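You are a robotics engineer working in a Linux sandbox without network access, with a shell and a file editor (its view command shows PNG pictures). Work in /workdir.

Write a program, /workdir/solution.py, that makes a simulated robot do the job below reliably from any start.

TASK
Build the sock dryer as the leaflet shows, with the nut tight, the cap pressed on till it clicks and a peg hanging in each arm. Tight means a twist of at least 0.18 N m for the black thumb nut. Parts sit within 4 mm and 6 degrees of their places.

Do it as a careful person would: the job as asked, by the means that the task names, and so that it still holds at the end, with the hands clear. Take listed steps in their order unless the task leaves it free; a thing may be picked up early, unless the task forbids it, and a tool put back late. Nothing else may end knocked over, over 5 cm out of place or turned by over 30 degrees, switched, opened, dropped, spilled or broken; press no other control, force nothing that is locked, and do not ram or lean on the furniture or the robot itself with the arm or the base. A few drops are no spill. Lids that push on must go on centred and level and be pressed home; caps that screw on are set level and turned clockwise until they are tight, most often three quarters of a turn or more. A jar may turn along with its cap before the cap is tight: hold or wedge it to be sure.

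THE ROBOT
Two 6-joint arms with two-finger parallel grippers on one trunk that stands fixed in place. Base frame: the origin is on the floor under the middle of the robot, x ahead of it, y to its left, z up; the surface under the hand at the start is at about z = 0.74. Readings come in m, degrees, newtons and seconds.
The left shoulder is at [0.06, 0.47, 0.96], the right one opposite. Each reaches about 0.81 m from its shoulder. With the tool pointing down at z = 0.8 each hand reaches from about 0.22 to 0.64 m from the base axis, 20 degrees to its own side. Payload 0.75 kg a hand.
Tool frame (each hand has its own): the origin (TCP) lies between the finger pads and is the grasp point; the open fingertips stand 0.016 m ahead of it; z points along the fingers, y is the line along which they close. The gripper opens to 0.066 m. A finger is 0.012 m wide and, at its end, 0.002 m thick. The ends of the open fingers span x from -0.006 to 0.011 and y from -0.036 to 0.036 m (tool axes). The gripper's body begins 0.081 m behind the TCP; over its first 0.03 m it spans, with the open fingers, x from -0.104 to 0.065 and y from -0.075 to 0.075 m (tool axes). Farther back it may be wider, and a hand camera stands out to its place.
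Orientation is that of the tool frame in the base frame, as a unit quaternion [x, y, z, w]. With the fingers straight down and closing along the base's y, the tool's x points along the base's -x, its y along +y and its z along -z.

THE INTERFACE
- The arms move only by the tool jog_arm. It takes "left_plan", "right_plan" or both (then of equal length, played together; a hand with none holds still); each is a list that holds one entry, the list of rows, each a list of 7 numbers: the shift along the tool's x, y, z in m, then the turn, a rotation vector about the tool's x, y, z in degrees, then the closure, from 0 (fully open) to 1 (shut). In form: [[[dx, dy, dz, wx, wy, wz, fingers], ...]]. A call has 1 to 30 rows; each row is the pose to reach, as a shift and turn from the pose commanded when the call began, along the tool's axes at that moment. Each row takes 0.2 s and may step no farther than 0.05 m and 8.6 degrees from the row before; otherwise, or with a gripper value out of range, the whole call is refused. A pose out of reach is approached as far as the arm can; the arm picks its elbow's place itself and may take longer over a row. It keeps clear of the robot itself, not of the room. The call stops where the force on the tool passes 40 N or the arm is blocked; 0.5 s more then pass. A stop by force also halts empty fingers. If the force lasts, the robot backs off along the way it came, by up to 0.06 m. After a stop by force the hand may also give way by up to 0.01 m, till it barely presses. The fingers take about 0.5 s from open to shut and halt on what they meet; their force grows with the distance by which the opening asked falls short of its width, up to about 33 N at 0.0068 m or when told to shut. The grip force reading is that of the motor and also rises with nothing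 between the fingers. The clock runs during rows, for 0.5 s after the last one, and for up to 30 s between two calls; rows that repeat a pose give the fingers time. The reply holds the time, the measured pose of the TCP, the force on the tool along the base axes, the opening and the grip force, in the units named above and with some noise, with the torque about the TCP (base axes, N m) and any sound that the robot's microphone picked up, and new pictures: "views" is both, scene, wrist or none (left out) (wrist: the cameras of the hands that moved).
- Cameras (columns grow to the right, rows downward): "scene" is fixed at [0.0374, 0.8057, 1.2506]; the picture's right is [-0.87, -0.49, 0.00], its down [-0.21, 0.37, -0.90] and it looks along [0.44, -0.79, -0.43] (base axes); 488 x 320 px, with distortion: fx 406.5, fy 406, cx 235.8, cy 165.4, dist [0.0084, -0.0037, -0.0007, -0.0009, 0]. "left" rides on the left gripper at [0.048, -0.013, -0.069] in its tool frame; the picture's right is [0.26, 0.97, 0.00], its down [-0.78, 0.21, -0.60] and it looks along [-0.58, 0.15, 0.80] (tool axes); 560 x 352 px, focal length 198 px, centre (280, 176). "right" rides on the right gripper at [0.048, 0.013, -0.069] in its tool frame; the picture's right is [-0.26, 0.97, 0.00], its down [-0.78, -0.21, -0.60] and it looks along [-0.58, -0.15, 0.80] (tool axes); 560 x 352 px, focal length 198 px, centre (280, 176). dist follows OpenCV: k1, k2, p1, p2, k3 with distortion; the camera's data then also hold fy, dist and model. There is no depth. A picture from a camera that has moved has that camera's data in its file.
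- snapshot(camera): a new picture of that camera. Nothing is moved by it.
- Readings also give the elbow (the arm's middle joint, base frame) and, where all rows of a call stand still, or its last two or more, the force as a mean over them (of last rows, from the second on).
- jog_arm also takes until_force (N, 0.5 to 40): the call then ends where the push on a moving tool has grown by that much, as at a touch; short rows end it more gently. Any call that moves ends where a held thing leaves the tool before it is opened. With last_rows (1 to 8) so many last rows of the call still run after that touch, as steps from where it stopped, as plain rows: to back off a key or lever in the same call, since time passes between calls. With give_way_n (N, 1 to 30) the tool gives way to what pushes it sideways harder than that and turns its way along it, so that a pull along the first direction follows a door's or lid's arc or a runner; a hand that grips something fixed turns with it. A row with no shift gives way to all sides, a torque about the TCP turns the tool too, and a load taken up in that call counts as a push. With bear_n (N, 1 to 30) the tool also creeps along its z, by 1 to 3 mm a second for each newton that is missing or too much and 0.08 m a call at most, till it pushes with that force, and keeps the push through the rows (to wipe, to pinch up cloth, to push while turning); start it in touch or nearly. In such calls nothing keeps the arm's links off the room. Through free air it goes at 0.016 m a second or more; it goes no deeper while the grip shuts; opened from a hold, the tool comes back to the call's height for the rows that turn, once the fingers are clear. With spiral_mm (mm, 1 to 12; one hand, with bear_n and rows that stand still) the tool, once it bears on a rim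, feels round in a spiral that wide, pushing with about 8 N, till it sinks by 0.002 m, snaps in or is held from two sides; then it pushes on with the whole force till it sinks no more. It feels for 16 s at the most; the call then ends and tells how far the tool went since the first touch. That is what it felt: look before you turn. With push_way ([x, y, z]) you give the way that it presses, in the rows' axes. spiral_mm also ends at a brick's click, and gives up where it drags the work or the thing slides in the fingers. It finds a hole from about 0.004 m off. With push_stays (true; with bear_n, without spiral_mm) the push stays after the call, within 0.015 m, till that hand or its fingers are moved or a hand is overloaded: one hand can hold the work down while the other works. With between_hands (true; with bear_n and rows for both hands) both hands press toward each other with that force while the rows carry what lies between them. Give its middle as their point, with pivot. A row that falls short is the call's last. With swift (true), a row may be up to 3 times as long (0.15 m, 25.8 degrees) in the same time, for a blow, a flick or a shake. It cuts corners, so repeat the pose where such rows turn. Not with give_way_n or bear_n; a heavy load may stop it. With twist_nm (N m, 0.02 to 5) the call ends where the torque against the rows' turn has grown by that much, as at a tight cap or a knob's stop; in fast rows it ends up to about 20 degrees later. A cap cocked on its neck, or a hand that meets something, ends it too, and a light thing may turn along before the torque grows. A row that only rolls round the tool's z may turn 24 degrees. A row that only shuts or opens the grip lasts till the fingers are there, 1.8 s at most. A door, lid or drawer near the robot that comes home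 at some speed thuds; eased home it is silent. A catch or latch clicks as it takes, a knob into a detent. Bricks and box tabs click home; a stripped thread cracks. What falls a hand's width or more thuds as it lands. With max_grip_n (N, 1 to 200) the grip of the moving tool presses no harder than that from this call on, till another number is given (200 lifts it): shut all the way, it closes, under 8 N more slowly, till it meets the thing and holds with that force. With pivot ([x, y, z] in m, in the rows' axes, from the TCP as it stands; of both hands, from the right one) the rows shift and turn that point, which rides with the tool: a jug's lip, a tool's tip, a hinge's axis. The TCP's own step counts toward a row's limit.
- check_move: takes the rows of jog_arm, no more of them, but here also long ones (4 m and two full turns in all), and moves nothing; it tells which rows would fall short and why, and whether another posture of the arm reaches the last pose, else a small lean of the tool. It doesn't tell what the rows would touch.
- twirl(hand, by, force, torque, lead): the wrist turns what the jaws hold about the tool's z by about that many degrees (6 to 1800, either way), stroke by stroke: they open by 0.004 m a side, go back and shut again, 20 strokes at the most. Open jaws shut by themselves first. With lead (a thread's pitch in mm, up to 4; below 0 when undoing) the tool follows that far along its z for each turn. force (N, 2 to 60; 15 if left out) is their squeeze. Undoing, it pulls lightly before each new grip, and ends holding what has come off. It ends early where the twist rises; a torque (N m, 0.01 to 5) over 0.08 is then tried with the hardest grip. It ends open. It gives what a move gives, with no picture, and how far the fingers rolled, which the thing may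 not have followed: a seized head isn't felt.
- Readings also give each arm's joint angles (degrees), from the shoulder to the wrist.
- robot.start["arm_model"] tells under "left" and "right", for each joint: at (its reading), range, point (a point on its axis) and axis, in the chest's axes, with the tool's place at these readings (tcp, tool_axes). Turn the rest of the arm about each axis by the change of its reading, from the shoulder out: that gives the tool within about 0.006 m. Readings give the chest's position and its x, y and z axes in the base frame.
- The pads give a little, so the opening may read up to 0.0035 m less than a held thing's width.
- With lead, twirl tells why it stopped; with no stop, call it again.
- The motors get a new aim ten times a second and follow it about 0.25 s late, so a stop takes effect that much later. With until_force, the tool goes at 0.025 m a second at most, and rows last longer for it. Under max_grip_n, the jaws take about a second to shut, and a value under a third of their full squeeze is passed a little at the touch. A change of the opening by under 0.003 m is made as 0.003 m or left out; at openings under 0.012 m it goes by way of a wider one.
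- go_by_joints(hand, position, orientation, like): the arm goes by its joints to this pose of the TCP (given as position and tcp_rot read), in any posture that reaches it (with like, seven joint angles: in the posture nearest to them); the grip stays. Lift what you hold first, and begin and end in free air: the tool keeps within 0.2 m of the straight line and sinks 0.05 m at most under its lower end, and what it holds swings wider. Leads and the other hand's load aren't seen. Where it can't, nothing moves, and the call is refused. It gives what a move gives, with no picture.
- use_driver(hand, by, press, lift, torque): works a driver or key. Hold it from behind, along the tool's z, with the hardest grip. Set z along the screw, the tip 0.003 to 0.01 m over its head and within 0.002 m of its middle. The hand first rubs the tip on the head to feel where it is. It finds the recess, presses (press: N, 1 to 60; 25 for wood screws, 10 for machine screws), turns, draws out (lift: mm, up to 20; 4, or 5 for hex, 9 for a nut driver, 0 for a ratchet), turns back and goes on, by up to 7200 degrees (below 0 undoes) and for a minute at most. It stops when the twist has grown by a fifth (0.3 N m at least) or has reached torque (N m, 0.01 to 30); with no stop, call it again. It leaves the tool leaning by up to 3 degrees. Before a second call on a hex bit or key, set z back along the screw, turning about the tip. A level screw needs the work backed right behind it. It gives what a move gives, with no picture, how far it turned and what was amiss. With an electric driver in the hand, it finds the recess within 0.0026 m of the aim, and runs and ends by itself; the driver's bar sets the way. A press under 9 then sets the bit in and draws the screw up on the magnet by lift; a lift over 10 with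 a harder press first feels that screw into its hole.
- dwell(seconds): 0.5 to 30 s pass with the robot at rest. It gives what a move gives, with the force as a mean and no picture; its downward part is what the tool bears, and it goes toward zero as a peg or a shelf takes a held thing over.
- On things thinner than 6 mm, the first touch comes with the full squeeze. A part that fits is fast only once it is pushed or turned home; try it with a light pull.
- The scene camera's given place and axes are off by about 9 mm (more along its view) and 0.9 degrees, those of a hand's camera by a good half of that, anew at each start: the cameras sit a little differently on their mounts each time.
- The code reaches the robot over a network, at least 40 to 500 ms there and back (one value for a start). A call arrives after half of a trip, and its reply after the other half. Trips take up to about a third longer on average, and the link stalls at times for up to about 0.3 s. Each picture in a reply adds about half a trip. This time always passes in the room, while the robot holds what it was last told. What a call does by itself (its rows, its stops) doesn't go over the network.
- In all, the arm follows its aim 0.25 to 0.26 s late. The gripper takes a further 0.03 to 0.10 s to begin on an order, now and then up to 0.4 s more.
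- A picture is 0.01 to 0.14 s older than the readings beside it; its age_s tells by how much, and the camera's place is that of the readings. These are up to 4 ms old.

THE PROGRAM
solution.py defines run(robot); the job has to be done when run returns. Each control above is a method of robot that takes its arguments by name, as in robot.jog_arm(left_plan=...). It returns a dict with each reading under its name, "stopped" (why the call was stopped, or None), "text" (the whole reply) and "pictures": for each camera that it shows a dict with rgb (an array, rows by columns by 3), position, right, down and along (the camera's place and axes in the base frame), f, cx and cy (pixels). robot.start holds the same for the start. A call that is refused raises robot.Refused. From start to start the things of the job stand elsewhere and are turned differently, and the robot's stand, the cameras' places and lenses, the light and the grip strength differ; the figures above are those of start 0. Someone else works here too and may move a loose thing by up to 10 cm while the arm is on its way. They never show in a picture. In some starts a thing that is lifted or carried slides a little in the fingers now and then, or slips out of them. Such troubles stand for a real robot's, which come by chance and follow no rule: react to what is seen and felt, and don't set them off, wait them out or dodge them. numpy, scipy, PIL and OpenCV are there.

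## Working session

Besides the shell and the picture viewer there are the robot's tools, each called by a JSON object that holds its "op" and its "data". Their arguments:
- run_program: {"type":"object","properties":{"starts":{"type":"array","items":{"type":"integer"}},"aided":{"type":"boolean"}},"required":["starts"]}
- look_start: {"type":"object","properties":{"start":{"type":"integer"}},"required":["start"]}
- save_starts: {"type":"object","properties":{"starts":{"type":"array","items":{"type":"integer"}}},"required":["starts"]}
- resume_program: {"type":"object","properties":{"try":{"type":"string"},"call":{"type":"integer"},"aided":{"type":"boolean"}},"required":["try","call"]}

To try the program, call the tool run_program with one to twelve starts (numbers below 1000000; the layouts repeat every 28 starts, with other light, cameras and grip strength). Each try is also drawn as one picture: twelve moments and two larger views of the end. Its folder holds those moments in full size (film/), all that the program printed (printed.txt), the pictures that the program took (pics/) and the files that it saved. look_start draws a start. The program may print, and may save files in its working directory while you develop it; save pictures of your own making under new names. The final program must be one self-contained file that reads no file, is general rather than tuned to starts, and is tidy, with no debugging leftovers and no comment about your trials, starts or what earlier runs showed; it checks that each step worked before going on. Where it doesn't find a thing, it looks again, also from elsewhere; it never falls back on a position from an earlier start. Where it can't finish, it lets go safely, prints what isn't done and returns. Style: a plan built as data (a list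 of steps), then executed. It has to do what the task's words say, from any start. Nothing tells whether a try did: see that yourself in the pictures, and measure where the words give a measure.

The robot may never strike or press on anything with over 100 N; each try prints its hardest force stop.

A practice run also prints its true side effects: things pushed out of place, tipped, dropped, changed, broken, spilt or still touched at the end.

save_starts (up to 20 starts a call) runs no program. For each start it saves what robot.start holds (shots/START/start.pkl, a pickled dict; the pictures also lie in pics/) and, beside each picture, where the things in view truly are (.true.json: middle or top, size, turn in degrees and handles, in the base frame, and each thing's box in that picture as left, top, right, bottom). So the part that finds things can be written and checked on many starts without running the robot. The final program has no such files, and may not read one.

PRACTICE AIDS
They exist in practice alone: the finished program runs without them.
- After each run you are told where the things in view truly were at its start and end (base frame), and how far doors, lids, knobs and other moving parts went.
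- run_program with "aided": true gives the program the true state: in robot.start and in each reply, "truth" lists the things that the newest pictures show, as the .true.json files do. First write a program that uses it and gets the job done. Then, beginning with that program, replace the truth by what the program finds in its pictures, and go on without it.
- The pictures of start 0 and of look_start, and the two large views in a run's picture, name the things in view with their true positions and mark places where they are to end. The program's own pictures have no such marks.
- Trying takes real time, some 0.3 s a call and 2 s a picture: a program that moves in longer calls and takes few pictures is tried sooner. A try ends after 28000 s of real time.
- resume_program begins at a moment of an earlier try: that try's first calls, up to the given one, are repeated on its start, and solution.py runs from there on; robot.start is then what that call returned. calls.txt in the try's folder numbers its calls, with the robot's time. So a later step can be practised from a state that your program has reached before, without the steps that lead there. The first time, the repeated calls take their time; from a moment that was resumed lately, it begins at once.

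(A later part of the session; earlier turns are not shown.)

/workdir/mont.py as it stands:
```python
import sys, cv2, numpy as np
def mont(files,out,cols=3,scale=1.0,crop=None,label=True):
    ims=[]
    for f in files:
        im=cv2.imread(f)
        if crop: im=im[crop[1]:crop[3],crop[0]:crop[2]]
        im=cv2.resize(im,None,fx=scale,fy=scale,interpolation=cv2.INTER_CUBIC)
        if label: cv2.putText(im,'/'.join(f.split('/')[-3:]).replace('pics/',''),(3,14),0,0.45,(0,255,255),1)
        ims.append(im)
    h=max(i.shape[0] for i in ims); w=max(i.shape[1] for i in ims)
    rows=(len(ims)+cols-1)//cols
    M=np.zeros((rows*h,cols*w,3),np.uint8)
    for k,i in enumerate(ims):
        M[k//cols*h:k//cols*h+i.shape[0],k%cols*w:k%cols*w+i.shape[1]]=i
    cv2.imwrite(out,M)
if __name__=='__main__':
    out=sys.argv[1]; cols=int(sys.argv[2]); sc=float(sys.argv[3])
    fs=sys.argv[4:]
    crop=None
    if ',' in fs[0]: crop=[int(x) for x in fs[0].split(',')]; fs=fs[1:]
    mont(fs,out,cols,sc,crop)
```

```bash
cd /workdir; cat > tab.py <<'E'
import json,pickle,sys,numpy as np
for s in range(30):
    T={}
    for c in ['scene','left','right']:
        for t in json.load(open(f'shots/{s}/pics/000_{c}.true.json'))['things']:
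            T[(t['name'],tuple(t['centre']))]=t
    d=pickle.load(open(f'shots/{s}/start.pkl','rb'))
    print('==',s,'cam',d['pictures']['scene']['position'],'f',d['pictures']['scene']['f'],d['pictures']['left']['f'],d['pictures']['left']['rgb'].shape,'chest',d['chest position'],np.round(d['arm_model']['left']['point'][1],3))
    by={}
    for (n,c),t in T.items(): by.setdefault(n,[]).append(t)
    for n,l in by.items():
        if n=='hanging peg': print('  peg',len(l),l[0]['centre'],l[-1]['centre'],l[0]['yaw']); continue
        print('  ',n.split()[-1],' '.join(f"({t['centre'][0]:.3f},{t['centre'][1]:.3f},{t['centre'][2]:.3f} y{t['yaw']:.0f} t{t['tilt']})" for t in l))
E
python3 tab.py
```

```text
== 0 cam [0.0374 0.8057 1.2506] f 406.5 197.7 (352, 560, 3) chest [-0.0001, -0.0, 0.9599] [0.06 0.47 0.  ]
   dish (0.388,0.349,0.770 y-117 t0)
   sleeve (0.296,0.277,0.770 y25 t0) (0.618,0.274,0.770 y-71 t0)
   hub (0.339,-0.248,0.761 y121 t0)
   arm (0.529,0.358,0.754 y-111 t88) (0.534,0.279,0.768 y0 t0) (0.399,0.180,0.757 y-171 t10) (0.534,0.187,0.768 y0 t0) (0.651,0.099,0.748 y-77 t10) (0.534,0.095,0.768 y0 t0)
  peg 6 [0.561, -0.255, 0.789] [0.561, -0.49, 0.789] -90.0
== 1 cam [3.0000e-04 8.1010e-01 1.1874e+00] f 442.0 197.7 (352, 560, 3) chest [0.0001, 0.0001, 0.9599] [0.06 0.47 0.  ]
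   dish (0.341,0.311,0.770 y-112 t0)
   sleeve (0.429,0.174,0.770 y94 t0) (0.333,0.166,0.770 y-164 t0)
   hub (0.404,-0.242,0.761 y124 t0)
   arm (0.520,0.356,0.752 y97 t15) (0.534,0.279,0.768 y0 t0) (0.534,0.233,0.768 y0 t0) (0.534,0.187,0.768 y0 t0) (0.656,0.090,0.748 y-82 t10) (0.534,0.095,0.768 y0 t0)
  peg 6 [0.561, -0.255, 0.789] [0.561, -0.49, 0.789] -90.0
== 2 cam [-0.351   0.4251  1.3294] f 415.5 197.7 (352, 560, 3) chest [-0.0001, -0.0, 0.96] [0.06 0.47 0.  ]
   dish (0.303,0.344,0.770 y-128 t0)
   sleeve (0.424,0.193,0.770 y121 t0) (0.657,0.164,0.752 y-98 t90)
   hub (0.506,-0.338,0.761 y176 t0)
   arm (0.525,0.365,0.752 y82 t15) (0.534,0.279,0.768 y0 t0) (0.534,0.233,0.768 y0 t0) (0.436,0.328,0.754 y96 t13) (0.534,0.141,0.768 y0 t0) (0.534,0.095,0.768 y0 t0)
  peg 6 [0.561, -0.255, 0.789] [0.561, -0.49, 0.789] -90.0
== 3 cam [-0.4509  0.8125  1.3294] f 442.0 197.7 (352, 560, 3) chest [-0.0, 0.0001, 0.9599] [0.06 0.47 0.  ]
   dish (0.441,0.383,0.770 y44 t0)
   sleeve (0.496,0.261,0.770 y65 t0) (0.710,0.349,0.752 y-100 t90)
   hub (0.500,-0.218,0.761 y47 t0)
   arm (0.574,0.427,0.752 y-151 t5) (0.584,0.329,0.768 y0 t0) (0.584,0.283,0.768 y0 t0) (0.374,0.219,0.757 y-61 t10) (0.584,0.191,0.768 y0 t0) (0.584,0.145,0.768 y0 t0)
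  peg 6 [0.611, -0.205, 0.789] [0.611, -0.44, 0.789] -90.0
== 4 cam [-0.3992  0.502   1.1651] f 442.0 197.7 (352, 560, 3) chest [0.0001, -0.0001, 0.96] [0.06 0.47 0.  ]
   dish (0.338,0.260,0.770 y-111 t0)
   sleeve (0.433,0.247,0.770 y-167 t0) (0.675,0.093,0.761 y-171 t0)
   hub (0.396,-0.250,0.761 y31 t0)
   arm (0.490,0.363,0.754 y-30 t90) (0.534,0.279,0.768 y0 t0) (0.534,0.233,0.768 y0 t0) (0.534,0.187,0.768 y0 t0) (0.659,0.194,0.748 y109 t10) (0.534,0.095,0.768 y0 t0)
  peg 6 [0.561, -0.255, 0.789] [0.561, -0.49, 0.789] -90.0
== 5 cam [-0.418   0.9142  1.3714] f 442.0 197.7 (352, 560, 3) chest [0.0002, -0.0, 0.9601] [0.06 0.47 0.  ]
   dish (0.394,0.371,0.770 y174 t0)
   sleeve (0.322,0.279,0.770 y1 t0) (0.619,0.346,0.770 y-87 t0)
   hub (0.436,-0.207,0.761 y159 t0)
   arm (0.534,0.375,0.768 y0 t0) (0.534,0.329,0.768 y0 t0) (0.534,0.283,0.768 y0 t0) (0.534,0.237,0.768 y0 t0) (0.534,0.191,0.768 y0 t0) (0.645,0.210,0.748 y-101 t10)
  peg 6 [0.561, -0.205, 0.789] [0.561, -0.44, 0.789] -90.0
== 6 cam [0.2985 0.9129 1.1063] f 442.0 197.7 (352, 560, 3) chest [0.0001, 0.0, 0.9599] [0.06 0.47 0.  ]
   dish (0.390,0.245,0.770 y90 t0)
   sleeve (0.303,0.184,0.770 y73 t0) (0.318,0.116,0.770 y-72 t0)
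   hub (0.343,-0.249,0.761 y178 t0)
   arm (0.538,0.372,0.752 y-26 t5) (0.534,0.279,0.768 y0 t0) (0.534,0.233,0.768 y0 t0) (0.534,0.187,0.768 y0 t0) (0.653,0.100,0.752 y146 t5) (0.534,0.095,0.768 y0 t0)
  peg 4 [0.561, -0.255, 0.789] [0.561, -0.396, 0.789] -90.0
   disc (0.476,-0.387,0.753 y-156 t0)
   nut (0.608,-0.303,0.757 y127 t0)
== 7 cam [ 0.1495 -0.2488  1.8612] f 398.7 197.7 (352, 560, 3) chest [-0.0, -0.0, 0.9599] [0.06 0.47 0.  ]
   dish (0.324,0.323,0.770 y152 t0)
   sleeve (0.297,0.474,0.761 y63 t0) (0.610,0.297,0.761 y2 t0)
   hub (0.443,-0.241,0.761 y-107 t0)
   arm (0.484,0.425,0.768 y0 t0) (0.456,0.497,0.749 y1 t90) (0.484,0.333,0.768 y0 t0) (0.484,0.287,0.768 y0 t0) (0.484,0.241,0.768 y0 t0) (0.594,0.206,0.749 y-82 t90)
  peg 6 [0.511, -0.155, 0.789] [0.511, -0.39, 0.789] -90.0
== 8 cam [-0.3379  0.448   1.3403] f 428.5 197.7 (352, 560, 3) chest [-0.0, -0.0003, 0.9601] [0.06 0.47 0.  ]
   dish (0.340,0.186,0.770 y92 t0)
   sleeve (0.294,0.286,0.770 y-39 t0) (0.338,0.093,0.770 y129 t0)
   hub (0.459,-0.253,0.761 y-50 t0)
   arm (0.545,0.371,0.752 y51 t15) (0.463,0.354,0.752 y91 t15) (0.534,0.233,0.768 y0 t0) (0.534,0.187,0.768 y0 t0) (0.640,0.089,0.748 y-90 t10) (0.534,0.095,0.768 y0 t0)
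  peg 6 [0.561, -0.255, 0.789] [0.561, -0.49, 0.789] -90.0
== 9 cam [-0.0372  0.8154  1.2179] f 442.0 197.7 (352, 560, 3) chest [-0.0, -0.0001, 0.9602] [0.06 0.47 0.  ]
   dish (0.368,0.379,0.767 y-178 t9)
   sleeve (0.384,0.198,0.770 y-60 t0) (0.355,0.133,0.770 y179 t0)
   hub (0.362,-0.362,0.761 y-94 t0)
   arm (0.448,0.350,0.752 y-86 t5) (0.534,0.279,0.768 y0 t0) (0.383,0.251,0.757 y-171 t10) (0.534,0.187,0.768 y0 t0) (0.652,0.177,0.748 y106 t10) (0.534,0.095,0.768 y0 t0)
  peg 6 [0.561, -0.255, 0.789] [0.561, -0.49, 0.789] -90.0
== 10 cam [0.1395 0.9771 1.1861] f 408.8 197.7 (352, 560, 3) chest [-0.0001, 0.0001, 0.9601] [0.06 0.47 0.  ]
   dish (0.421,0.380,0.770 y-90 t0)
   sleeve (0.471,0.271,0.770 y51 t0) (0.691,0.250,0.761 y-9 t0)
   hub (0.527,-0.225,0.761 y-92 t0)
   arm (0.513,0.469,0.752 y79 t15) (0.584,0.379,0.768 y0 t0) (0.584,0.333,0.768 y0 t0) (0.410,0.487,0.754 y163 t110) (0.584,0.241,0.768 y0 t0) (0.584,0.195,0.768 y0 t0)
  peg 6 [0.611, -0.155, 0.789] [0.611, -0.39, 0.789] -90.0
== 11 cam [0.1997 0.8385 1.2173] f 402.1 197.7 (352, 560, 3) chest [0.0001, -0.0001, 0.9599] [0.06 0.47 0.  ]
   dish (0.308,0.167,0.770 y-59 t0)
   sleeve (0.502,0.348,0.752 y-177 t90) (0.371,0.055,0.770 y-90 t0)
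   hub (0.325,-0.301,0.761 y118 t0)
   arm (0.432,0.304,0.752 y-25 t5) (0.534,0.229,0.768 y0 t0) (0.534,0.183,0.768 y0 t0) (0.436,0.148,0.757 y73 t10) (0.534,0.091,0.768 y0 t0) (0.639,0.044,0.748 y-82 t10)
  peg 5 [0.561, -0.305, 0.789] [0.561, -0.54, 0.789] -90.0
   disc (0.479,-0.378,0.753 y-30 t0)
== 12 cam [-0.0671  1.1718  1.315 ] f 442.0 197.7 (352, 560, 3) chest [0.0001, -0.0002, 0.9601] [0.06 0.47 0.  ]
   dish (0.352,0.297,0.770 y8 t0)
   sleeve (0.428,0.489,0.752 y175 t90) (0.350,0.203,0.770 y-127 t0)
   hub (0.421,-0.148,0.761 y-12 t0)
   arm (0.534,0.425,0.768 y0 t0) (0.375,0.449,0.752 y114 t15) (0.534,0.333,0.768 y0 t0) (0.534,0.287,0.768 y0 t0) (0.658,0.247,0.748 y77 t10) (0.534,0.195,0.768 y0 t0)
  peg 6 [0.561, -0.155, 0.789] [0.561, -0.39, 0.789] -90.0
== 13 cam [0.1482 0.9519 1.0949] f 442.0 197.7 (352, 560, 3) chest [0.0001, -0.0001, 0.9601] [0.06 0.47 0.  ]
   dish (0.356,0.408,0.770 y60 t0)
   sleeve (0.471,0.378,0.770 y-29 t0) (0.463,0.262,0.770 y82 t0)
   hub (0.359,-0.239,0.761 y45 t0)
   arm (0.504,0.463,0.752 y103 t15) (0.584,0.379,0.768 y0 t0) (0.584,0.333,0.768 y0 t0) (0.584,0.287,0.768 y0 t0) (0.573,0.205,0.768 y126 t0) (0.695,0.276,0.749 y96 t90)
  peg 5 [0.611, -0.202, 0.789] [0.611, -0.39, 0.789] -90.0
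   disc (0.476,-0.241,0.753 y-84 t0)
== 14 cam [0.0565 0.8649 1.1032] f 442.0 197.7 (352, 560, 3) chest [-0.0001, 0.0001, 0.9601] [0.06 0.47 0.  ]
   dish (0.306,0.282,0.770 y102 t0)
   sleeve (0.405,0.242,0.770 y-58 t0) (0.441,0.164,0.770 y38 t0)
   hub (0.468,-0.277,0.761 y-129 t0)
   arm (0.475,0.367,0.752 y-14 t5) (0.534,0.279,0.768 y0 t0) (0.534,0.233,0.768 y0 t0) (0.534,0.187,0.768 y0 t0) (0.643,0.088,0.748 y-85 t10) (0.546,0.104,0.768 y154 t0)
  peg 6 [0.561, -0.255, 0.789] [0.561, -0.49, 0.789] -90.0
== 15 cam [0.2968 1.1888 1.4544] f 442.0 197.7 (352, 560, 3) chest [-0.0002, -0.0001, 0.9598] [0.06 0.47 0.  ]
   dish (0.304,0.303,0.770 y-43 t0)
   sleeve (0.431,0.171,0.770 y-135 t0) (0.332,0.137,0.770 y-176 t0)
   hub (0.421,-0.269,0.761 y-171 t0)
   arm (0.498,0.380,0.749 y-16 t90) (0.534,0.279,0.768 y0 t0) (0.534,0.233,0.768 y0 t0) (0.534,0.187,0.768 y0 t0) (0.657,0.159,0.748 y-116 t10) (0.534,0.095,0.768 y0 t0)
  peg 6 [0.561, -0.255, 0.789] [0.561, -0.49, 0.789] -90.0
== 16 cam [0.5023 0.9622 1.2953] f 383.5 197.7 (352, 560, 3) chest [0.0001, 0.0001, 0.9599] [0.06 0.47 0.  ]
   dish (0.386,0.422,0.768 y124 t11)
   sleeve (0.557,0.448,0.752 y-179 t90) (0.359,0.176,0.770 y-135 t0)
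   hub (0.463,-0.196,0.761 y100 t0)
   arm (0.534,0.375,0.768 y0 t0) (0.397,0.257,0.757 y146 t10) (0.534,0.283,0.768 y0 t0) (0.534,0.237,0.768 y0 t0) (0.534,0.191,0.768 y0 t0) (0.534,0.145,0.768 y0 t0)
  peg 6 [0.561, -0.205, 0.789] [0.561, -0.44, 0.789] -90.0
== 17 cam [-0.1252  0.4675  1.4958] f 386.4 197.7 (352, 560, 3) chest [-0.0001, 0.0001, 0.9599] [0.06 0.47 0.  ]
   dish (0.464,0.208,0.770 y-79 t0)
   sleeve (0.433,0.354,0.770 y-78 t0) (0.385,0.124,0.770 y81 t0)
   hub (0.518,-0.241,0.761 y156 t0)
   arm (0.584,0.325,0.768 y0 t0) (0.380,0.364,0.752 y-81 t5) (0.584,0.233,0.768 y0 t0) (0.584,0.187,0.768 y0 t0) (0.584,0.141,0.768 y0 t0) (0.697,0.135,0.748 y82 t10)
  peg 5 [0.611, -0.255, 0.789] [0.611, -0.443, 0.789] -90.0
   disc (0.436,-0.285,0.753 y-93 t0)
== 18 cam [0.1935 0.8896 1.0894] f 429.4 197.7 (352, 560, 3) chest [0.0001, 0.0001, 0.96] [0.06 0.47 0.  ]
   dish (0.371,0.280,0.770 y-90 t0)
   sleeve (0.350,0.200,0.770 y-154 t0) (0.667,0.099,0.761 y34 t0)
   hub (0.380,-0.296,0.761 y138 t0)
   arm (0.432,0.373,0.749 y-164 t90) (0.534,0.279,0.768 y0 t0) (0.534,0.233,0.768 y0 t0) (0.534,0.187,0.768 y0 t0) (0.534,0.141,0.768 y0 t0) (0.643,0.254,0.748 y94 t10)
  peg 4 [0.561, -0.255, 0.789] [0.561, -0.49, 0.789] -90.0
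   disc (0.340,-0.386,0.753 y-152 t0)
   nut (0.457,-0.347,0.757 y-100 t0)
== 19 cam [0.1108 0.8285 1.1563] f 412.6 197.7 (352, 560, 3) chest [0.0001, -0.0001, 0.9601] [0.06 0.47 0.  ]
   dish (0.370,0.333,0.770 y-60 t0)
   sleeve (0.320,0.170,0.770 y114 t0) (0.371,0.105,0.770 y-90 t0)
   hub (0.437,-0.244,0.761 y-171 t0)
   arm (0.517,0.397,0.756 y-11 t180) (0.534,0.279,0.768 y0 t0) (0.534,0.233,0.768 y0 t0) (0.534,0.187,0.768 y0 t0) (0.635,0.277,0.749 y105 t90) (0.656,0.156,0.749 y123 t90)
  peg 5 [0.561, -0.302, 0.789] [0.561, -0.49, 0.789] -90.0
   disc (0.501,-0.373,0.753 y98 t0)
== 20 cam [-0.6233  1.1539  1.6413] f 442.0 197.7 (352, 560, 3) chest [-0.0001, -0.0001, 0.9599] [0.06 0.47 0.  ]
   dish (0.391,0.316,0.769 y-133 t12)
   sleeve (0.323,0.218,0.770 y-73 t0) (0.662,0.125,0.752 y81 t90)
   hub (0.422,-0.352,0.761 y-17 t0)
   arm (0.548,0.327,0.748 y12 t10) (0.534,0.229,0.768 y0 t0) (0.367,0.126,0.757 y119 t10) (0.519,0.172,0.768 y11 t0) (0.534,0.091,0.768 y0 t0) (0.534,0.045,0.768 y0 t0)
  peg 6 [0.561, -0.305, 0.789] [0.561, -0.54, 0.789] -90.0
== 21 cam [0.2416 0.9596 1.0957] f 420.0 197.7 (352, 560, 3) chest [-0.0001, 0.0001, 0.9599] [0.06 0.47 0.  ]
   dish (0.371,0.330,0.770 y-90 t0)
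   sleeve (0.404,0.248,0.770 y-107 t0) (0.370,0.142,0.770 y-13 t0)
   hub (0.319,-0.297,0.761 y105 t0)
   arm (0.412,0.433,0.749 y-11 t90) (0.534,0.329,0.768 y0 t0) (0.534,0.283,0.768 y0 t0) (0.494,0.233,0.768 y1 t3) (0.660,0.242,0.748 y-74 t10) (0.534,0.145,0.768 y0 t0)
  peg 6 [0.561, -0.205, 0.789] [0.561, -0.44, 0.789] -90.0
== 22 cam [-0.1192  0.7831  1.1928] f 442.0 197.7 (352, 560, 3) chest [-0.0001, 0.0001, 0.9599] [0.06 0.47 0.  ]
   dish (0.440,0.404,0.770 y-91 t0)
   sleeve (0.376,0.280,0.770 y124 t0) (0.702,0.212,0.761 y-70 t0)
   hub (0.513,-0.167,0.761 y133 t0)
   arm (0.604,0.455,0.757 y-7 t11) (0.584,0.379,0.768 y0 t0) (0.461,0.476,0.748 y0 t10) (0.584,0.287,0.768 y0 t0) (0.580,0.197,0.758 y98 t90) (0.713,0.357,0.756 y-72 t180)
  peg 6 [0.611, -0.155, 0.789] [0.611, -0.39, 0.789] -90.0
== 23 cam [-0.6605  1.1822  1.4651] f 442.0 197.7 (352, 560, 3) chest [-0.0, 0.0, 0.9598] [0.06 0.47 0.  ]
   dish (0.434,0.259,0.770 y-80 t0)
   sleeve (0.547,0.349,0.752 y-2 t90) (0.459,0.113,0.770 y103 t0)
   hub (0.494,-0.299,0.761 y-90 t0)
   arm (0.584,0.275,0.768 y0 t0) (0.584,0.229,0.768 y0 t0) (0.373,0.136,0.752 y21 t5) (0.584,0.137,0.768 y0 t0) (0.584,0.091,0.768 y0 t0) (0.584,0.045,0.768 y0 t0)
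  peg 6 [0.611, -0.305, 0.789] [0.611, -0.54, 0.789] -90.0
== 24 cam [0.1644 0.9952 1.1239] f 409.3 197.7 (352, 560, 3) chest [0.0, -0.0001, 0.9598] [0.06 0.47 0.  ]
   dish (0.355,0.381,0.770 y84 t0)
   sleeve (0.321,0.275,0.770 y-90 t0) (0.267,0.496,0.761 y20 t0)
   hub (0.449,-0.288,0.761 y-16 t0)
   arm (0.473,0.459,0.763 y-40 t10) (0.484,0.379,0.768 y0 t0) (0.484,0.333,0.768 y0 t0) (0.484,0.287,0.768 y0 t0) (0.484,0.241,0.768 y0 t0) (0.484,0.195,0.768 y0 t0)
  peg 5 [0.511, -0.155, 0.789] [0.511, -0.39, 0.789] -90.0
   disc (0.349,-0.265,0.753 y-168 t0)
== 25 cam [ 0.1339 -0.3626  1.8764] f 366.2 197.7 (352, 560, 3) chest [-0.0001, -0.0001, 0.9599] [0.06 0.47 0.  ]
   dish (0.336,0.331,0.770 y-13 t0)
   sleeve (0.442,0.247,0.770 y-34 t0) (0.332,0.103,0.770 y-93 t0)
   hub (0.422,-0.295,0.761 y7 t0)
   arm (0.534,0.325,0.768 y0 t0) (0.561,0.264,0.767 y28 t23) (0.340,0.178,0.757 y-149 t10) (0.534,0.187,0.768 y0 t0) (0.539,0.407,0.748 y26 t10) (0.534,0.095,0.768 y0 t0)
  peg 6 [0.561, -0.255, 0.789] [0.561, -0.49, 0.789] -90.0
== 26 cam [ 0.2414 -0.2295  1.9308] f 388.0 197.7 (352, 560, 3) chest [-0.0002, -0.0001, 0.96] [0.06 0.47 0.  ]
   dish (0.400,0.346,0.770 y-94 t0)
   sleeve (0.480,0.304,0.770 y-111 t0) (0.432,0.227,0.770 y-175 t0)
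   hub (0.595,-0.144,0.761 y43 t0)
   arm (0.633,0.402,0.768 y-167 t0) (0.548,0.358,0.757 y92 t10) (0.634,0.333,0.768 y0 t0) (0.634,0.287,0.768 y0 t0) (0.540,0.497,0.748 y29 t10) (0.737,0.331,0.749 y93 t90)
  peg 6 [0.661, -0.155, 0.789] [0.661, -0.39, 0.789] -90.0
== 27 cam [0.0299 0.9068 1.3039] f 396.0 197.7 (352, 560, 3) chest [-0.0, 0.0, 0.9599] [0.06 0.47 0.  ]
   dish (0.325,0.382,0.770 y-91 t0)
   sleeve (0.415,0.307,0.770 y80 t0) (0.340,0.197,0.770 y98 t0)
   hub (0.471,-0.183,0.761 y175 t0)
   arm (0.371,0.474,0.748 y5 t10) (0.534,0.379,0.768 y0 t0) (0.565,0.433,0.768 y176 t3) (0.549,0.327,0.768 y-176 t0) (0.661,0.231,0.749 y-83 t90) (0.534,0.195,0.768 y0 t0)
  peg 6 [0.561, -0.155, 0.789] [0.561, -0.39, 0.789] -90.0
== 28 cam [-0.0556  0.7912  1.1513] f 442.0 197.7 (352, 560, 3) chest [-0.0003, -0.0001, 0.9602] [0.06 0.47 0.  ]
   dish (0.388,0.349,0.770 y-117 t0)
   sleeve (0.296,0.277,0.770 y25 t0) (0.618,0.274,0.770 y-71 t0)
   hub (0.339,-0.248,0.761 y121 t0)
   arm (0.529,0.358,0.754 y-111 t88) (0.534,0.279,0.768 y0 t0) (0.399,0.180,0.757 y-171 t10) (0.534,0.187,0.768 y0 t0) (0.651,0.099,0.748 y-77 t10) (0.534,0.095,0.768 y0 t0)
  peg 6 [0.561, -0.255, 0.789] [0.561, -0.49, 0.789] -90.0
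== 29 cam [0.1141 1.1856 1.199 ] f 442.0 197.7 (352, 560, 3) chest [0.0001, 0.0001, 0.96] [0.06 0.47 0.  ]
   dish (0.341,0.311,0.770 y-112 t0)
   sleeve (0.429,0.174,0.770 y94 t0) (0.333,0.166,0.770 y-164 t0)
   hub (0.404,-0.242,0.761 y124 t0)
   arm (0.520,0.356,0.752 y97 t15) (0.534,0.279,0.768 y0 t0) (0.534,0.233,0.768 y0 t0) (0.534,0.187,0.768 y0 t0) (0.656,0.090,0.748 y-82 t10) (0.534,0.095,0.768 y0 t0)
  peg 5 [0.561, -0.255, 0.789] [0.561, -0.49, 0.789] -90.0
   disc (0.359,-0.354,0.753 y108 t0)
```

```bash
cd /workdir; cat > lib0.py <<'E'
import numpy as np, pickle, time
from scipy.spatial.transform import Rotation as Rot
np.set_printoptions(precision=4,suppress=True,linewidth=200)
DOWN=np.diag([-1.,1,-1])
def Rz(d): return Rot.from_euler('z',d,degrees=True).as_matrix()
def Ry(d): return Rot.from_euler('y',d,degrees=True).as_matrix()
def Rx(d): return Rot.from_euler('x',d,degrees=True).as_matrix()
LOG=[]
class Hand:
    def __init__(s,robot,side):
        s.robot=robot; s.side=side; s.take(robot.start); s.cp=s.p.copy(); s.cR=s.R.copy(); s.g=0.
    def take(s,r):
        s.r=r; s.p=np.array(r[s.side+'_position']); s.R=Rot.from_quat(r[s.side+'_tcp_rot']).as_matrix()
    def go(s,p=None,R=None,g=None,step=0.04,dstep=8,hold=0,views=None,**kw):
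        p=s.cp if p is None else np.array(p,float); R=s.cR if R is None else R
        if g is not None: s.g=g
        while True:
            d=s.cR.T@(p-s.cp); w=Rot.from_matrix(s.cR.T@R).as_rotvec(degrees=True)
            n=max(1,int(np.ceil(max(np.linalg.norm(d)/step,np.linalg.norm(w)/dstep))))
            m=min(n,30-hold)
            rows=[[*(d*k/n),*(w*k/n),s.g] for k in range(1,m+1)]
            rows+= [rows[-1]]*(hold if m==n else 0)
            rows=[[float(x) for x in r] for r in rows]
            a=dict(kw)
            if views and m==n: a['views']=views
            r=s.robot.jog_arm(**{s.side+'_plan':[rows]},**a)
            s.cp=s.cp+s.cR@np.array(rows[-1][:3]); s.cR=s.cR@Rot.from_rotvec(rows[-1][3:6],degrees=True).as_matrix()
            s.take(r); LOG.append(dict(r,side=s.side,cp=s.cp.copy(),cR=s.cR.copy()))
            print(s.side,'t',r['time_s'],'cmd',s.cp,'err',(s.p-s.cp)*1000,Rot.from_matrix(s.R@s.cR.T).as_rotvec(degrees=True).round(1),'F',r[s.side+'_contact_force'],'w',r[s.side+'_width'],r['stopped'])
            if m==n or r['stopped']: return r
def save(name='log.pkl'):
    pickle.dump(LOG,open(name,'wb'))
E
cat > ex1.py <<'E'
def run(robot):
    Rr=Hand(robot,'right'); L=Hand(robot,'left')
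    LOG.append(robot.start)
    print(robot.start.get('truth'))
    r=Rr.go([0.40,-0.25,1.05],DOWN,views='wrist')
    print(r['text']); print(r.keys())
    for (x,y,z,t) in [(0.50,-0.35,1.05,-40),(0.62,-0.30,1.02,-55),(0.62,-0.38,1.02,-55),(0.62,-0.46,1.02,-55),(0.62,-0.46,0.96,-55),(0.62,-0.38,0.96,-55),(0.62,-0.30,0.96,-55)]:
        Rr.go([x,y,z],Ry(t)@DOWN,views='wrist',hold=1)
    Rr.go([0.40,-0.25,1.05],DOWN,views='both')
    save()
E
cat lib0.py ex1.py > solution.py
```

```text
(no output)
```

{"op": "run_program", "data": {"starts": [0], "aided": true}}

```text
start 0: the program ran to its end; ended at 15 s after 9 calls; force stops 0; side effects: none; picture: runs/004_start0/film.png
truly, at the start (base frame, m): peg dish middle [0.388, 0.349, 0.77], turned -117.0 degrees; mast sleeve middle [0.296, 0.277, 0.77], turned 25.0 degrees; mast sleeve middle [0.618, 0.274, 0.77], turned -71.0 degrees; dryer hub middle [0.339, -0.248, 0.761], turned 121.0 degrees; dryer arm middle [0.529, 0.358, 0.754], turned -111.0 degrees; hanging peg middle [0.561, -0.255, 0.789], turned -90.0 degrees; dryer arm middle [0.534, 0.279, 0.768], turned 0.0 degrees; hanging peg middle [0.561, -0.302, 0.789], turned -90.0 degrees; dryer arm middle [0.399, 0.18, 0.757], turned -171.0 degrees; hanging peg middle [0.561, -0.349, 0.789], turned -90.0 degrees; dryer arm middle [0.534, 0.187, 0.768], turned 0.0 degrees; hanging peg middle [0.561, -0.396, 0.789], turned -90.0 degrees; dryer arm middle [0.651, 0.099, 0.748], turned -77.0 degrees; hanging peg middle [0.561, -0.443, 0.789], turned -90.0 degrees; dryer arm middle [0.534, 0.095, 0.768], turned 0.0 degrees; hanging peg middle [0.561, -0.49, 0.789], turned -90.0 degrees
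truly, at the end (base frame, m): peg dish middle [0.388, 0.349, 0.77], turned -117.0 degrees; mast sleeve middle [0.296, 0.277, 0.77], turned 25.0 degrees; mast sleeve middle [0.618, 0.274, 0.77], turned -71.0 degrees; dryer hub middle [0.339, -0.248, 0.761], turned 121.0 degrees; dryer arm middle [0.529, 0.358, 0.754], turned -111.0 degrees; hanging peg middle [0.561, -0.255, 0.789], turned -90.0 degrees; dryer arm middle [0.534, 0.279, 0.768], turned 0.0 degrees; hanging peg middle [0.561, -0.302, 0.789], turned -90.0 degrees; dryer arm middle [0.399, 0.18, 0.757], turned -171.0 degrees; hanging peg middle [0.561, -0.349, 0.789], turned -90.0 degrees; dryer arm middle [0.534, 0.187, 0.768], turned 0.0 degrees; hanging peg middle [0.561, -0.396, 0.789], turned -90.0 degrees; dryer arm middle [0.651, 0.099, 0.748], turned -77.0 degrees; hanging peg middle [0.561, -0.443, 0.789], turned -90.0 degrees; dryer arm middle [0.534, 0.095, 0.768], turned 0.0 degrees; hanging peg middle [0.561, -0.49, 0.789], turned -90.0 degrees
6], 'yaw': -90.0, 'tilt': 0, 'foot_top_z': [0.759, 0.819]}, {'name': 'dryer arm', 'centre': [0.534, 0.095, 0.768], 'size': [0.11, 0.026, 0.032], 'yaw': 0.0, 'tilt': 0, 'foot_top_z': [0.752, 0.784]}, {'name': 'hanging peg', 'centre': [0.561, -0.49, 0.789], 'size': [0.023, 0.023, 0.06], 'yaw': -90.0, 'tilt': 0, 'foot_top_z': [0.759, 0.819]}]
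right t 1.6 cmd [ 0.4  -0.25  1.05] err [ 0.8  0.8 -8.6] [-0.5  1.1 -0.1] F [1.3, 1.0, -1.3] w 0.0659 None
time_s: 1.6
left_position: [0.3643, 0.3002, 1.0673]
left_tcp_rot: [0.002, 1.0, 0.004, -0.006]
left_contact_force: [0.6, -0.3, 0.3]
left_torque: [0.0, 0.05, -0.02]
left_width: 0.0659
left_grip_force: 0.0
left_joint angles: [29.1, -1.6, 0.0, 90.6, 0.0, 91.8, 28.9]
left_elbow: [0.105, 0.4451, 1.262]
right_position: [0.4008, -0.2492, 1.0414]
right_tcp_rot: [0.001, 1.0, -0.004, -0.01]
right_contact_force: [1.3, 1.0, -1.3]
right_torque: [0.01, -0.06, 0.0]
right_width: 0.0659
right_grip_force: 0.0
right_joint angles: [32.8, 9.8, 0.0, 81.0, 0.2, 90.3, 32.9]
right_elbow: [0.152, -0.41, 1.2451]
right joints allow a turn about the tool's z of: [140.0, -200.0]
chest position: [-0.0001, -0.0, 0.9599]
chest axes: [[1.0, 0.0, 0.0], [0.0, 1.0, 0.0], [0.0, 0.0, 1.0]]
dict_keys(['stopped', 'text', 'time_s', 'left_position', 'left_tcp_rot', 'left_contact_force', 'left_torque', 'left_width', 'left_grip_force', 'left_joint angles', 'left_elbow', 'right_position', 'right_tcp_rot', 'right_contact_force', 'right_torque', 'right_width', 'right_grip_force', 'right_joint angles', 'right_elbow', "right joints allow a turn about the tool's z of", 'chest position', 'chest axes', 'truth', 'pictures'])
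right t 3.6 cmd [ 0.5  -0.35  1.05] err [ 0.2  2.  -7. ] [ 0.8  1.2 -0.2] F [2.4, 0.1, 0.3] w 0.0659 None
right t 5.5 cmd [ 0.62 -0.3   1.02] err [-3.4 -1.9 -2.6] [ 0.3  0.5 -0.1] F [-2.7, -1.1, -0.9] w 0.0659 None
right t 7.0 cmd [ 0.62 -0.38  1.02] err [  1.1   0.3 -11.6] [ 0.6  1.3 -0.3] F [3.9, 1.4, -1.0] w 0.0659 None
right t 8.5 cmd [ 0.62 -0.46  1.02] err [  1.    1.4 -12.6] [ 1.1  1.4 -0.1] F [2.9, 0.5, -0.2] w 0.0659 None
right t 9.8 cmd [ 0.62 -0.46  0.96] err [0.  2.3 2.7] [ 1.1 -0.1  0.1] F [-0.4, -0.2, 0.8] w 0.0659 None
right t 11.4 cmd [ 0.62 -0.38  0.96] err [-3.4  1.5 -1.6] [0.9 0.4 0.1] F [-1.5, -0.7, 0.7] w 0.0659 None
right t 12.8 cmd [ 0.62 -0.3   0.96] err [-3.3  0.7 -0.4] [0.7 0.4 0.2] F [-2.3, -1.0, -0.3] w 0.0659 None
right t 14.9 cmd [ 0.4  -0.25  1.05] err [-0.5 -1.1 -8.9] [-0.5  1.   0.3] F [0.1, 0.6, -1.7] w 0.0659 None
```

```bash
cd /workdir; ls -R runs/004_start0; cat runs/004_start0/calls.txt | cut -c1-200; python3 mont.py v/a.png 3 1.1 runs/004_start0/pics/*right.png
```

```text
runs/004_start0:
calls.txt
film
film.png
log.pkl
pics
printed.txt
solution.py

runs/004_start0/film:
00_0s.png
01_0s.png
02_6s.png
03_6s.png
04_6s.png
05_11s.png
06_11s.png
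07_15s.png
08_15s.png
09_15s.png
10_15s.png
11_15s.png

runs/004_start0/pics:
000_left.json
000_left.png
000_right.json
000_right.png
000_scene.json
000_scene.png
001_right.json
001_right.png
002_right.json
002_right.png
003_right.json
003_right.png
005_right.json
005_right.png
006_right.json
006_right.png
007_right.json
007_right.png
008_right.json
008_right.png
010_right.json
010_right.png
011_right.json
011_right.png
011_scene.json
011_scene.png
1 1.6 s jog_arm
2 3.6 s jog_arm
3 5.5 s jog_arm
4 7.0 s jog_arm
5 8.5 s jog_arm
6 9.8 s jog_arm
7 11.4 s jog_arm
8 12.8 s jog_arm
9 14.9 s jog_arm
```

View /workdir/runs/004_start0/film.png

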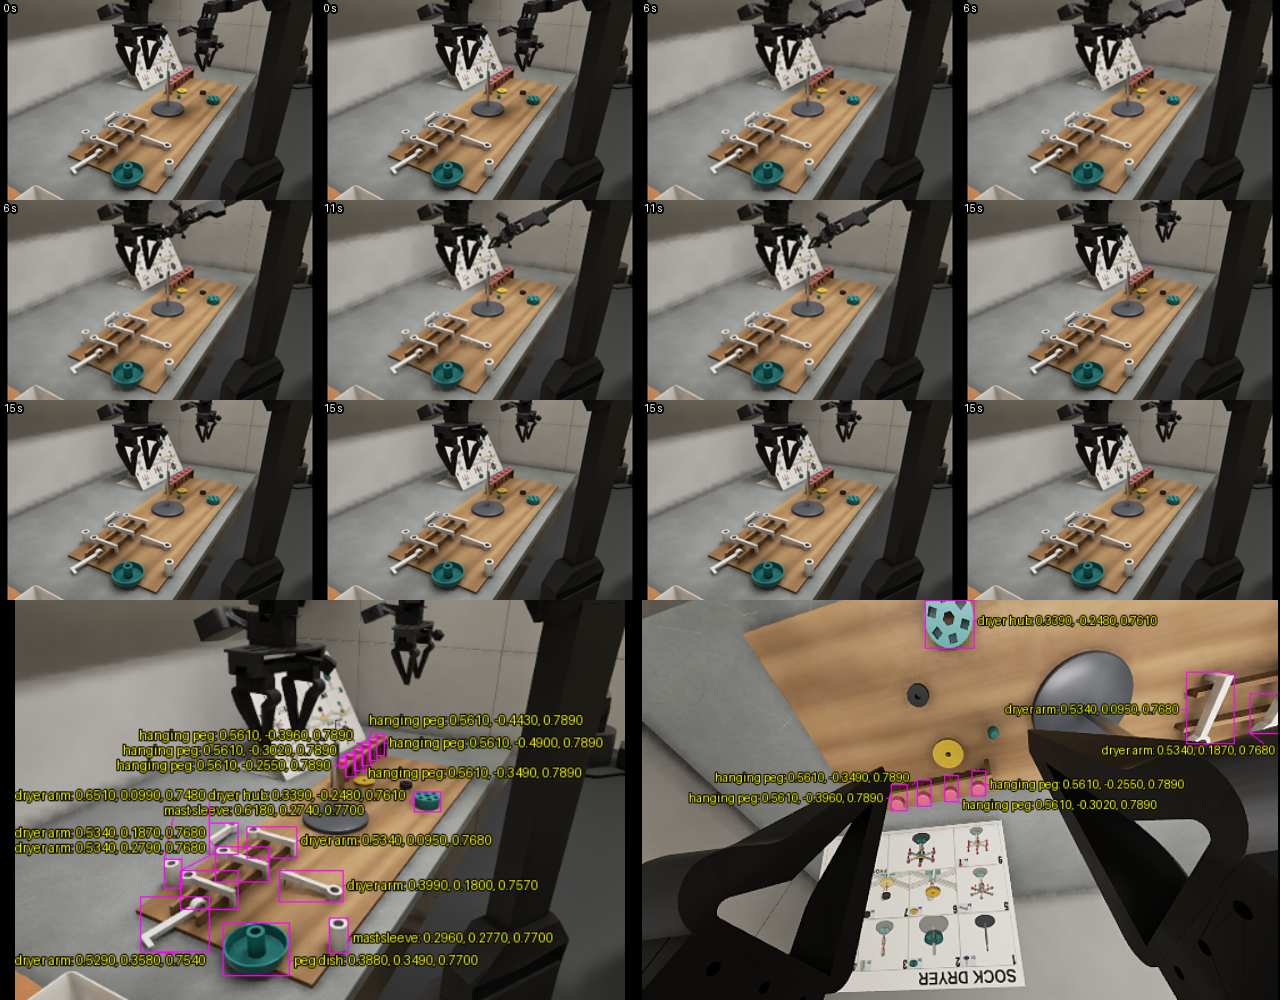

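View /workdir/v/a.png

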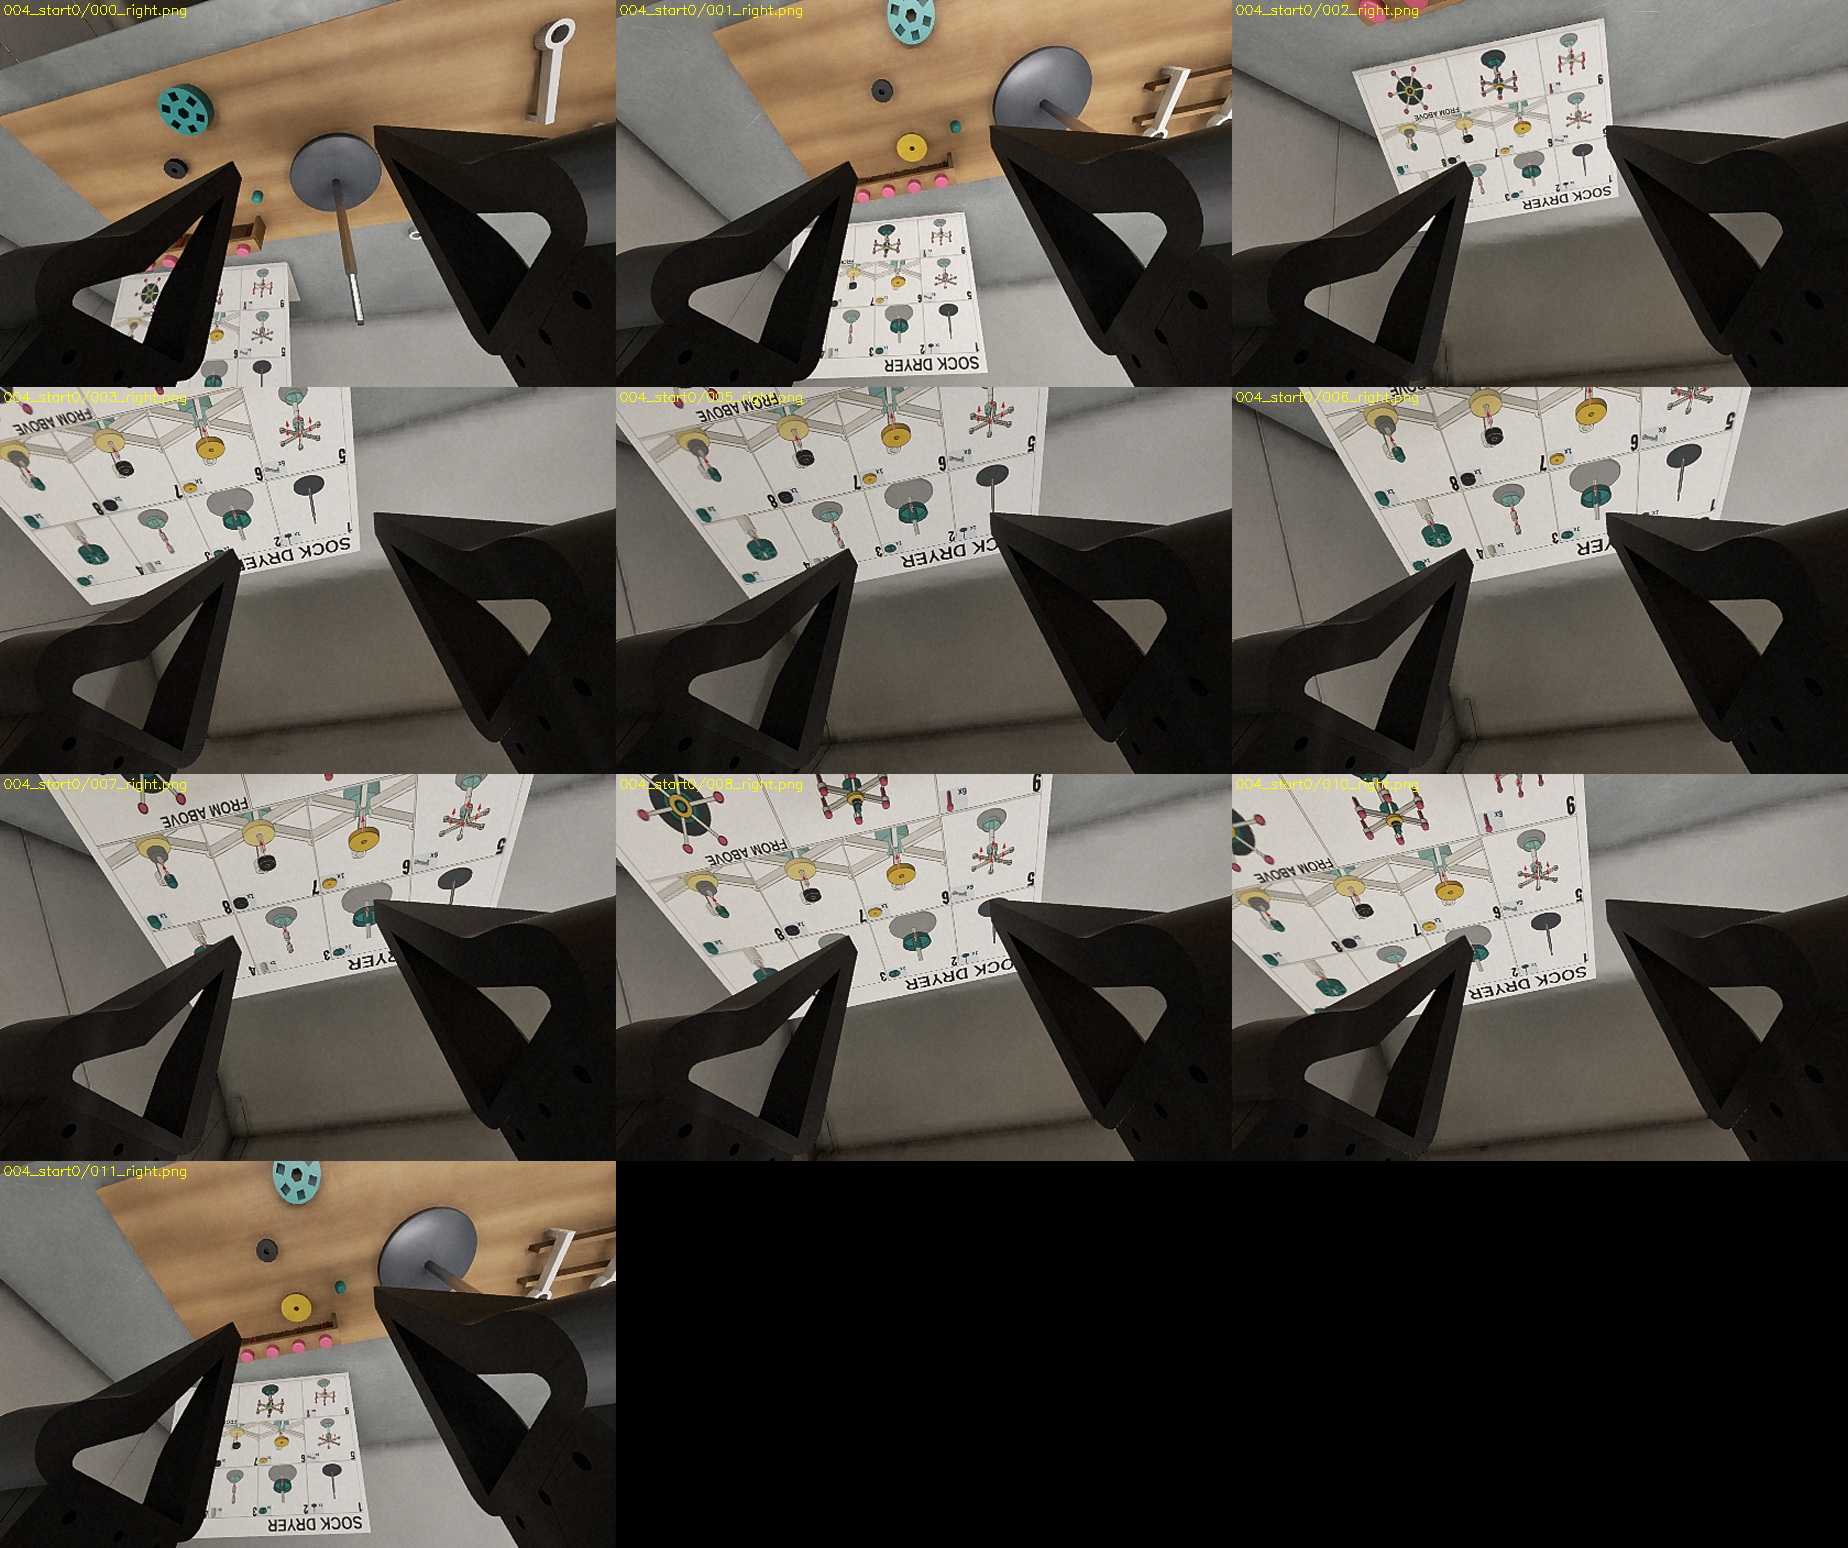

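```bash
cd /workdir; python3 -c "
import cv2,numpy as np
o=[]
for n in ['003','008']:
    im=cv2.imread(f'runs/004_start0/pics/{n}_right.png')[0:230,0:420]
    o.append(cv2.resize(cv2.rotate(im,cv2.ROTATE_180),None,fx=3.6,fy=3.6,interpolation=cv2.INTER_LANCZOS4))
cv2.imwrite('v/a.png',np.vstack(o))
"
```

```text
(no output)
```

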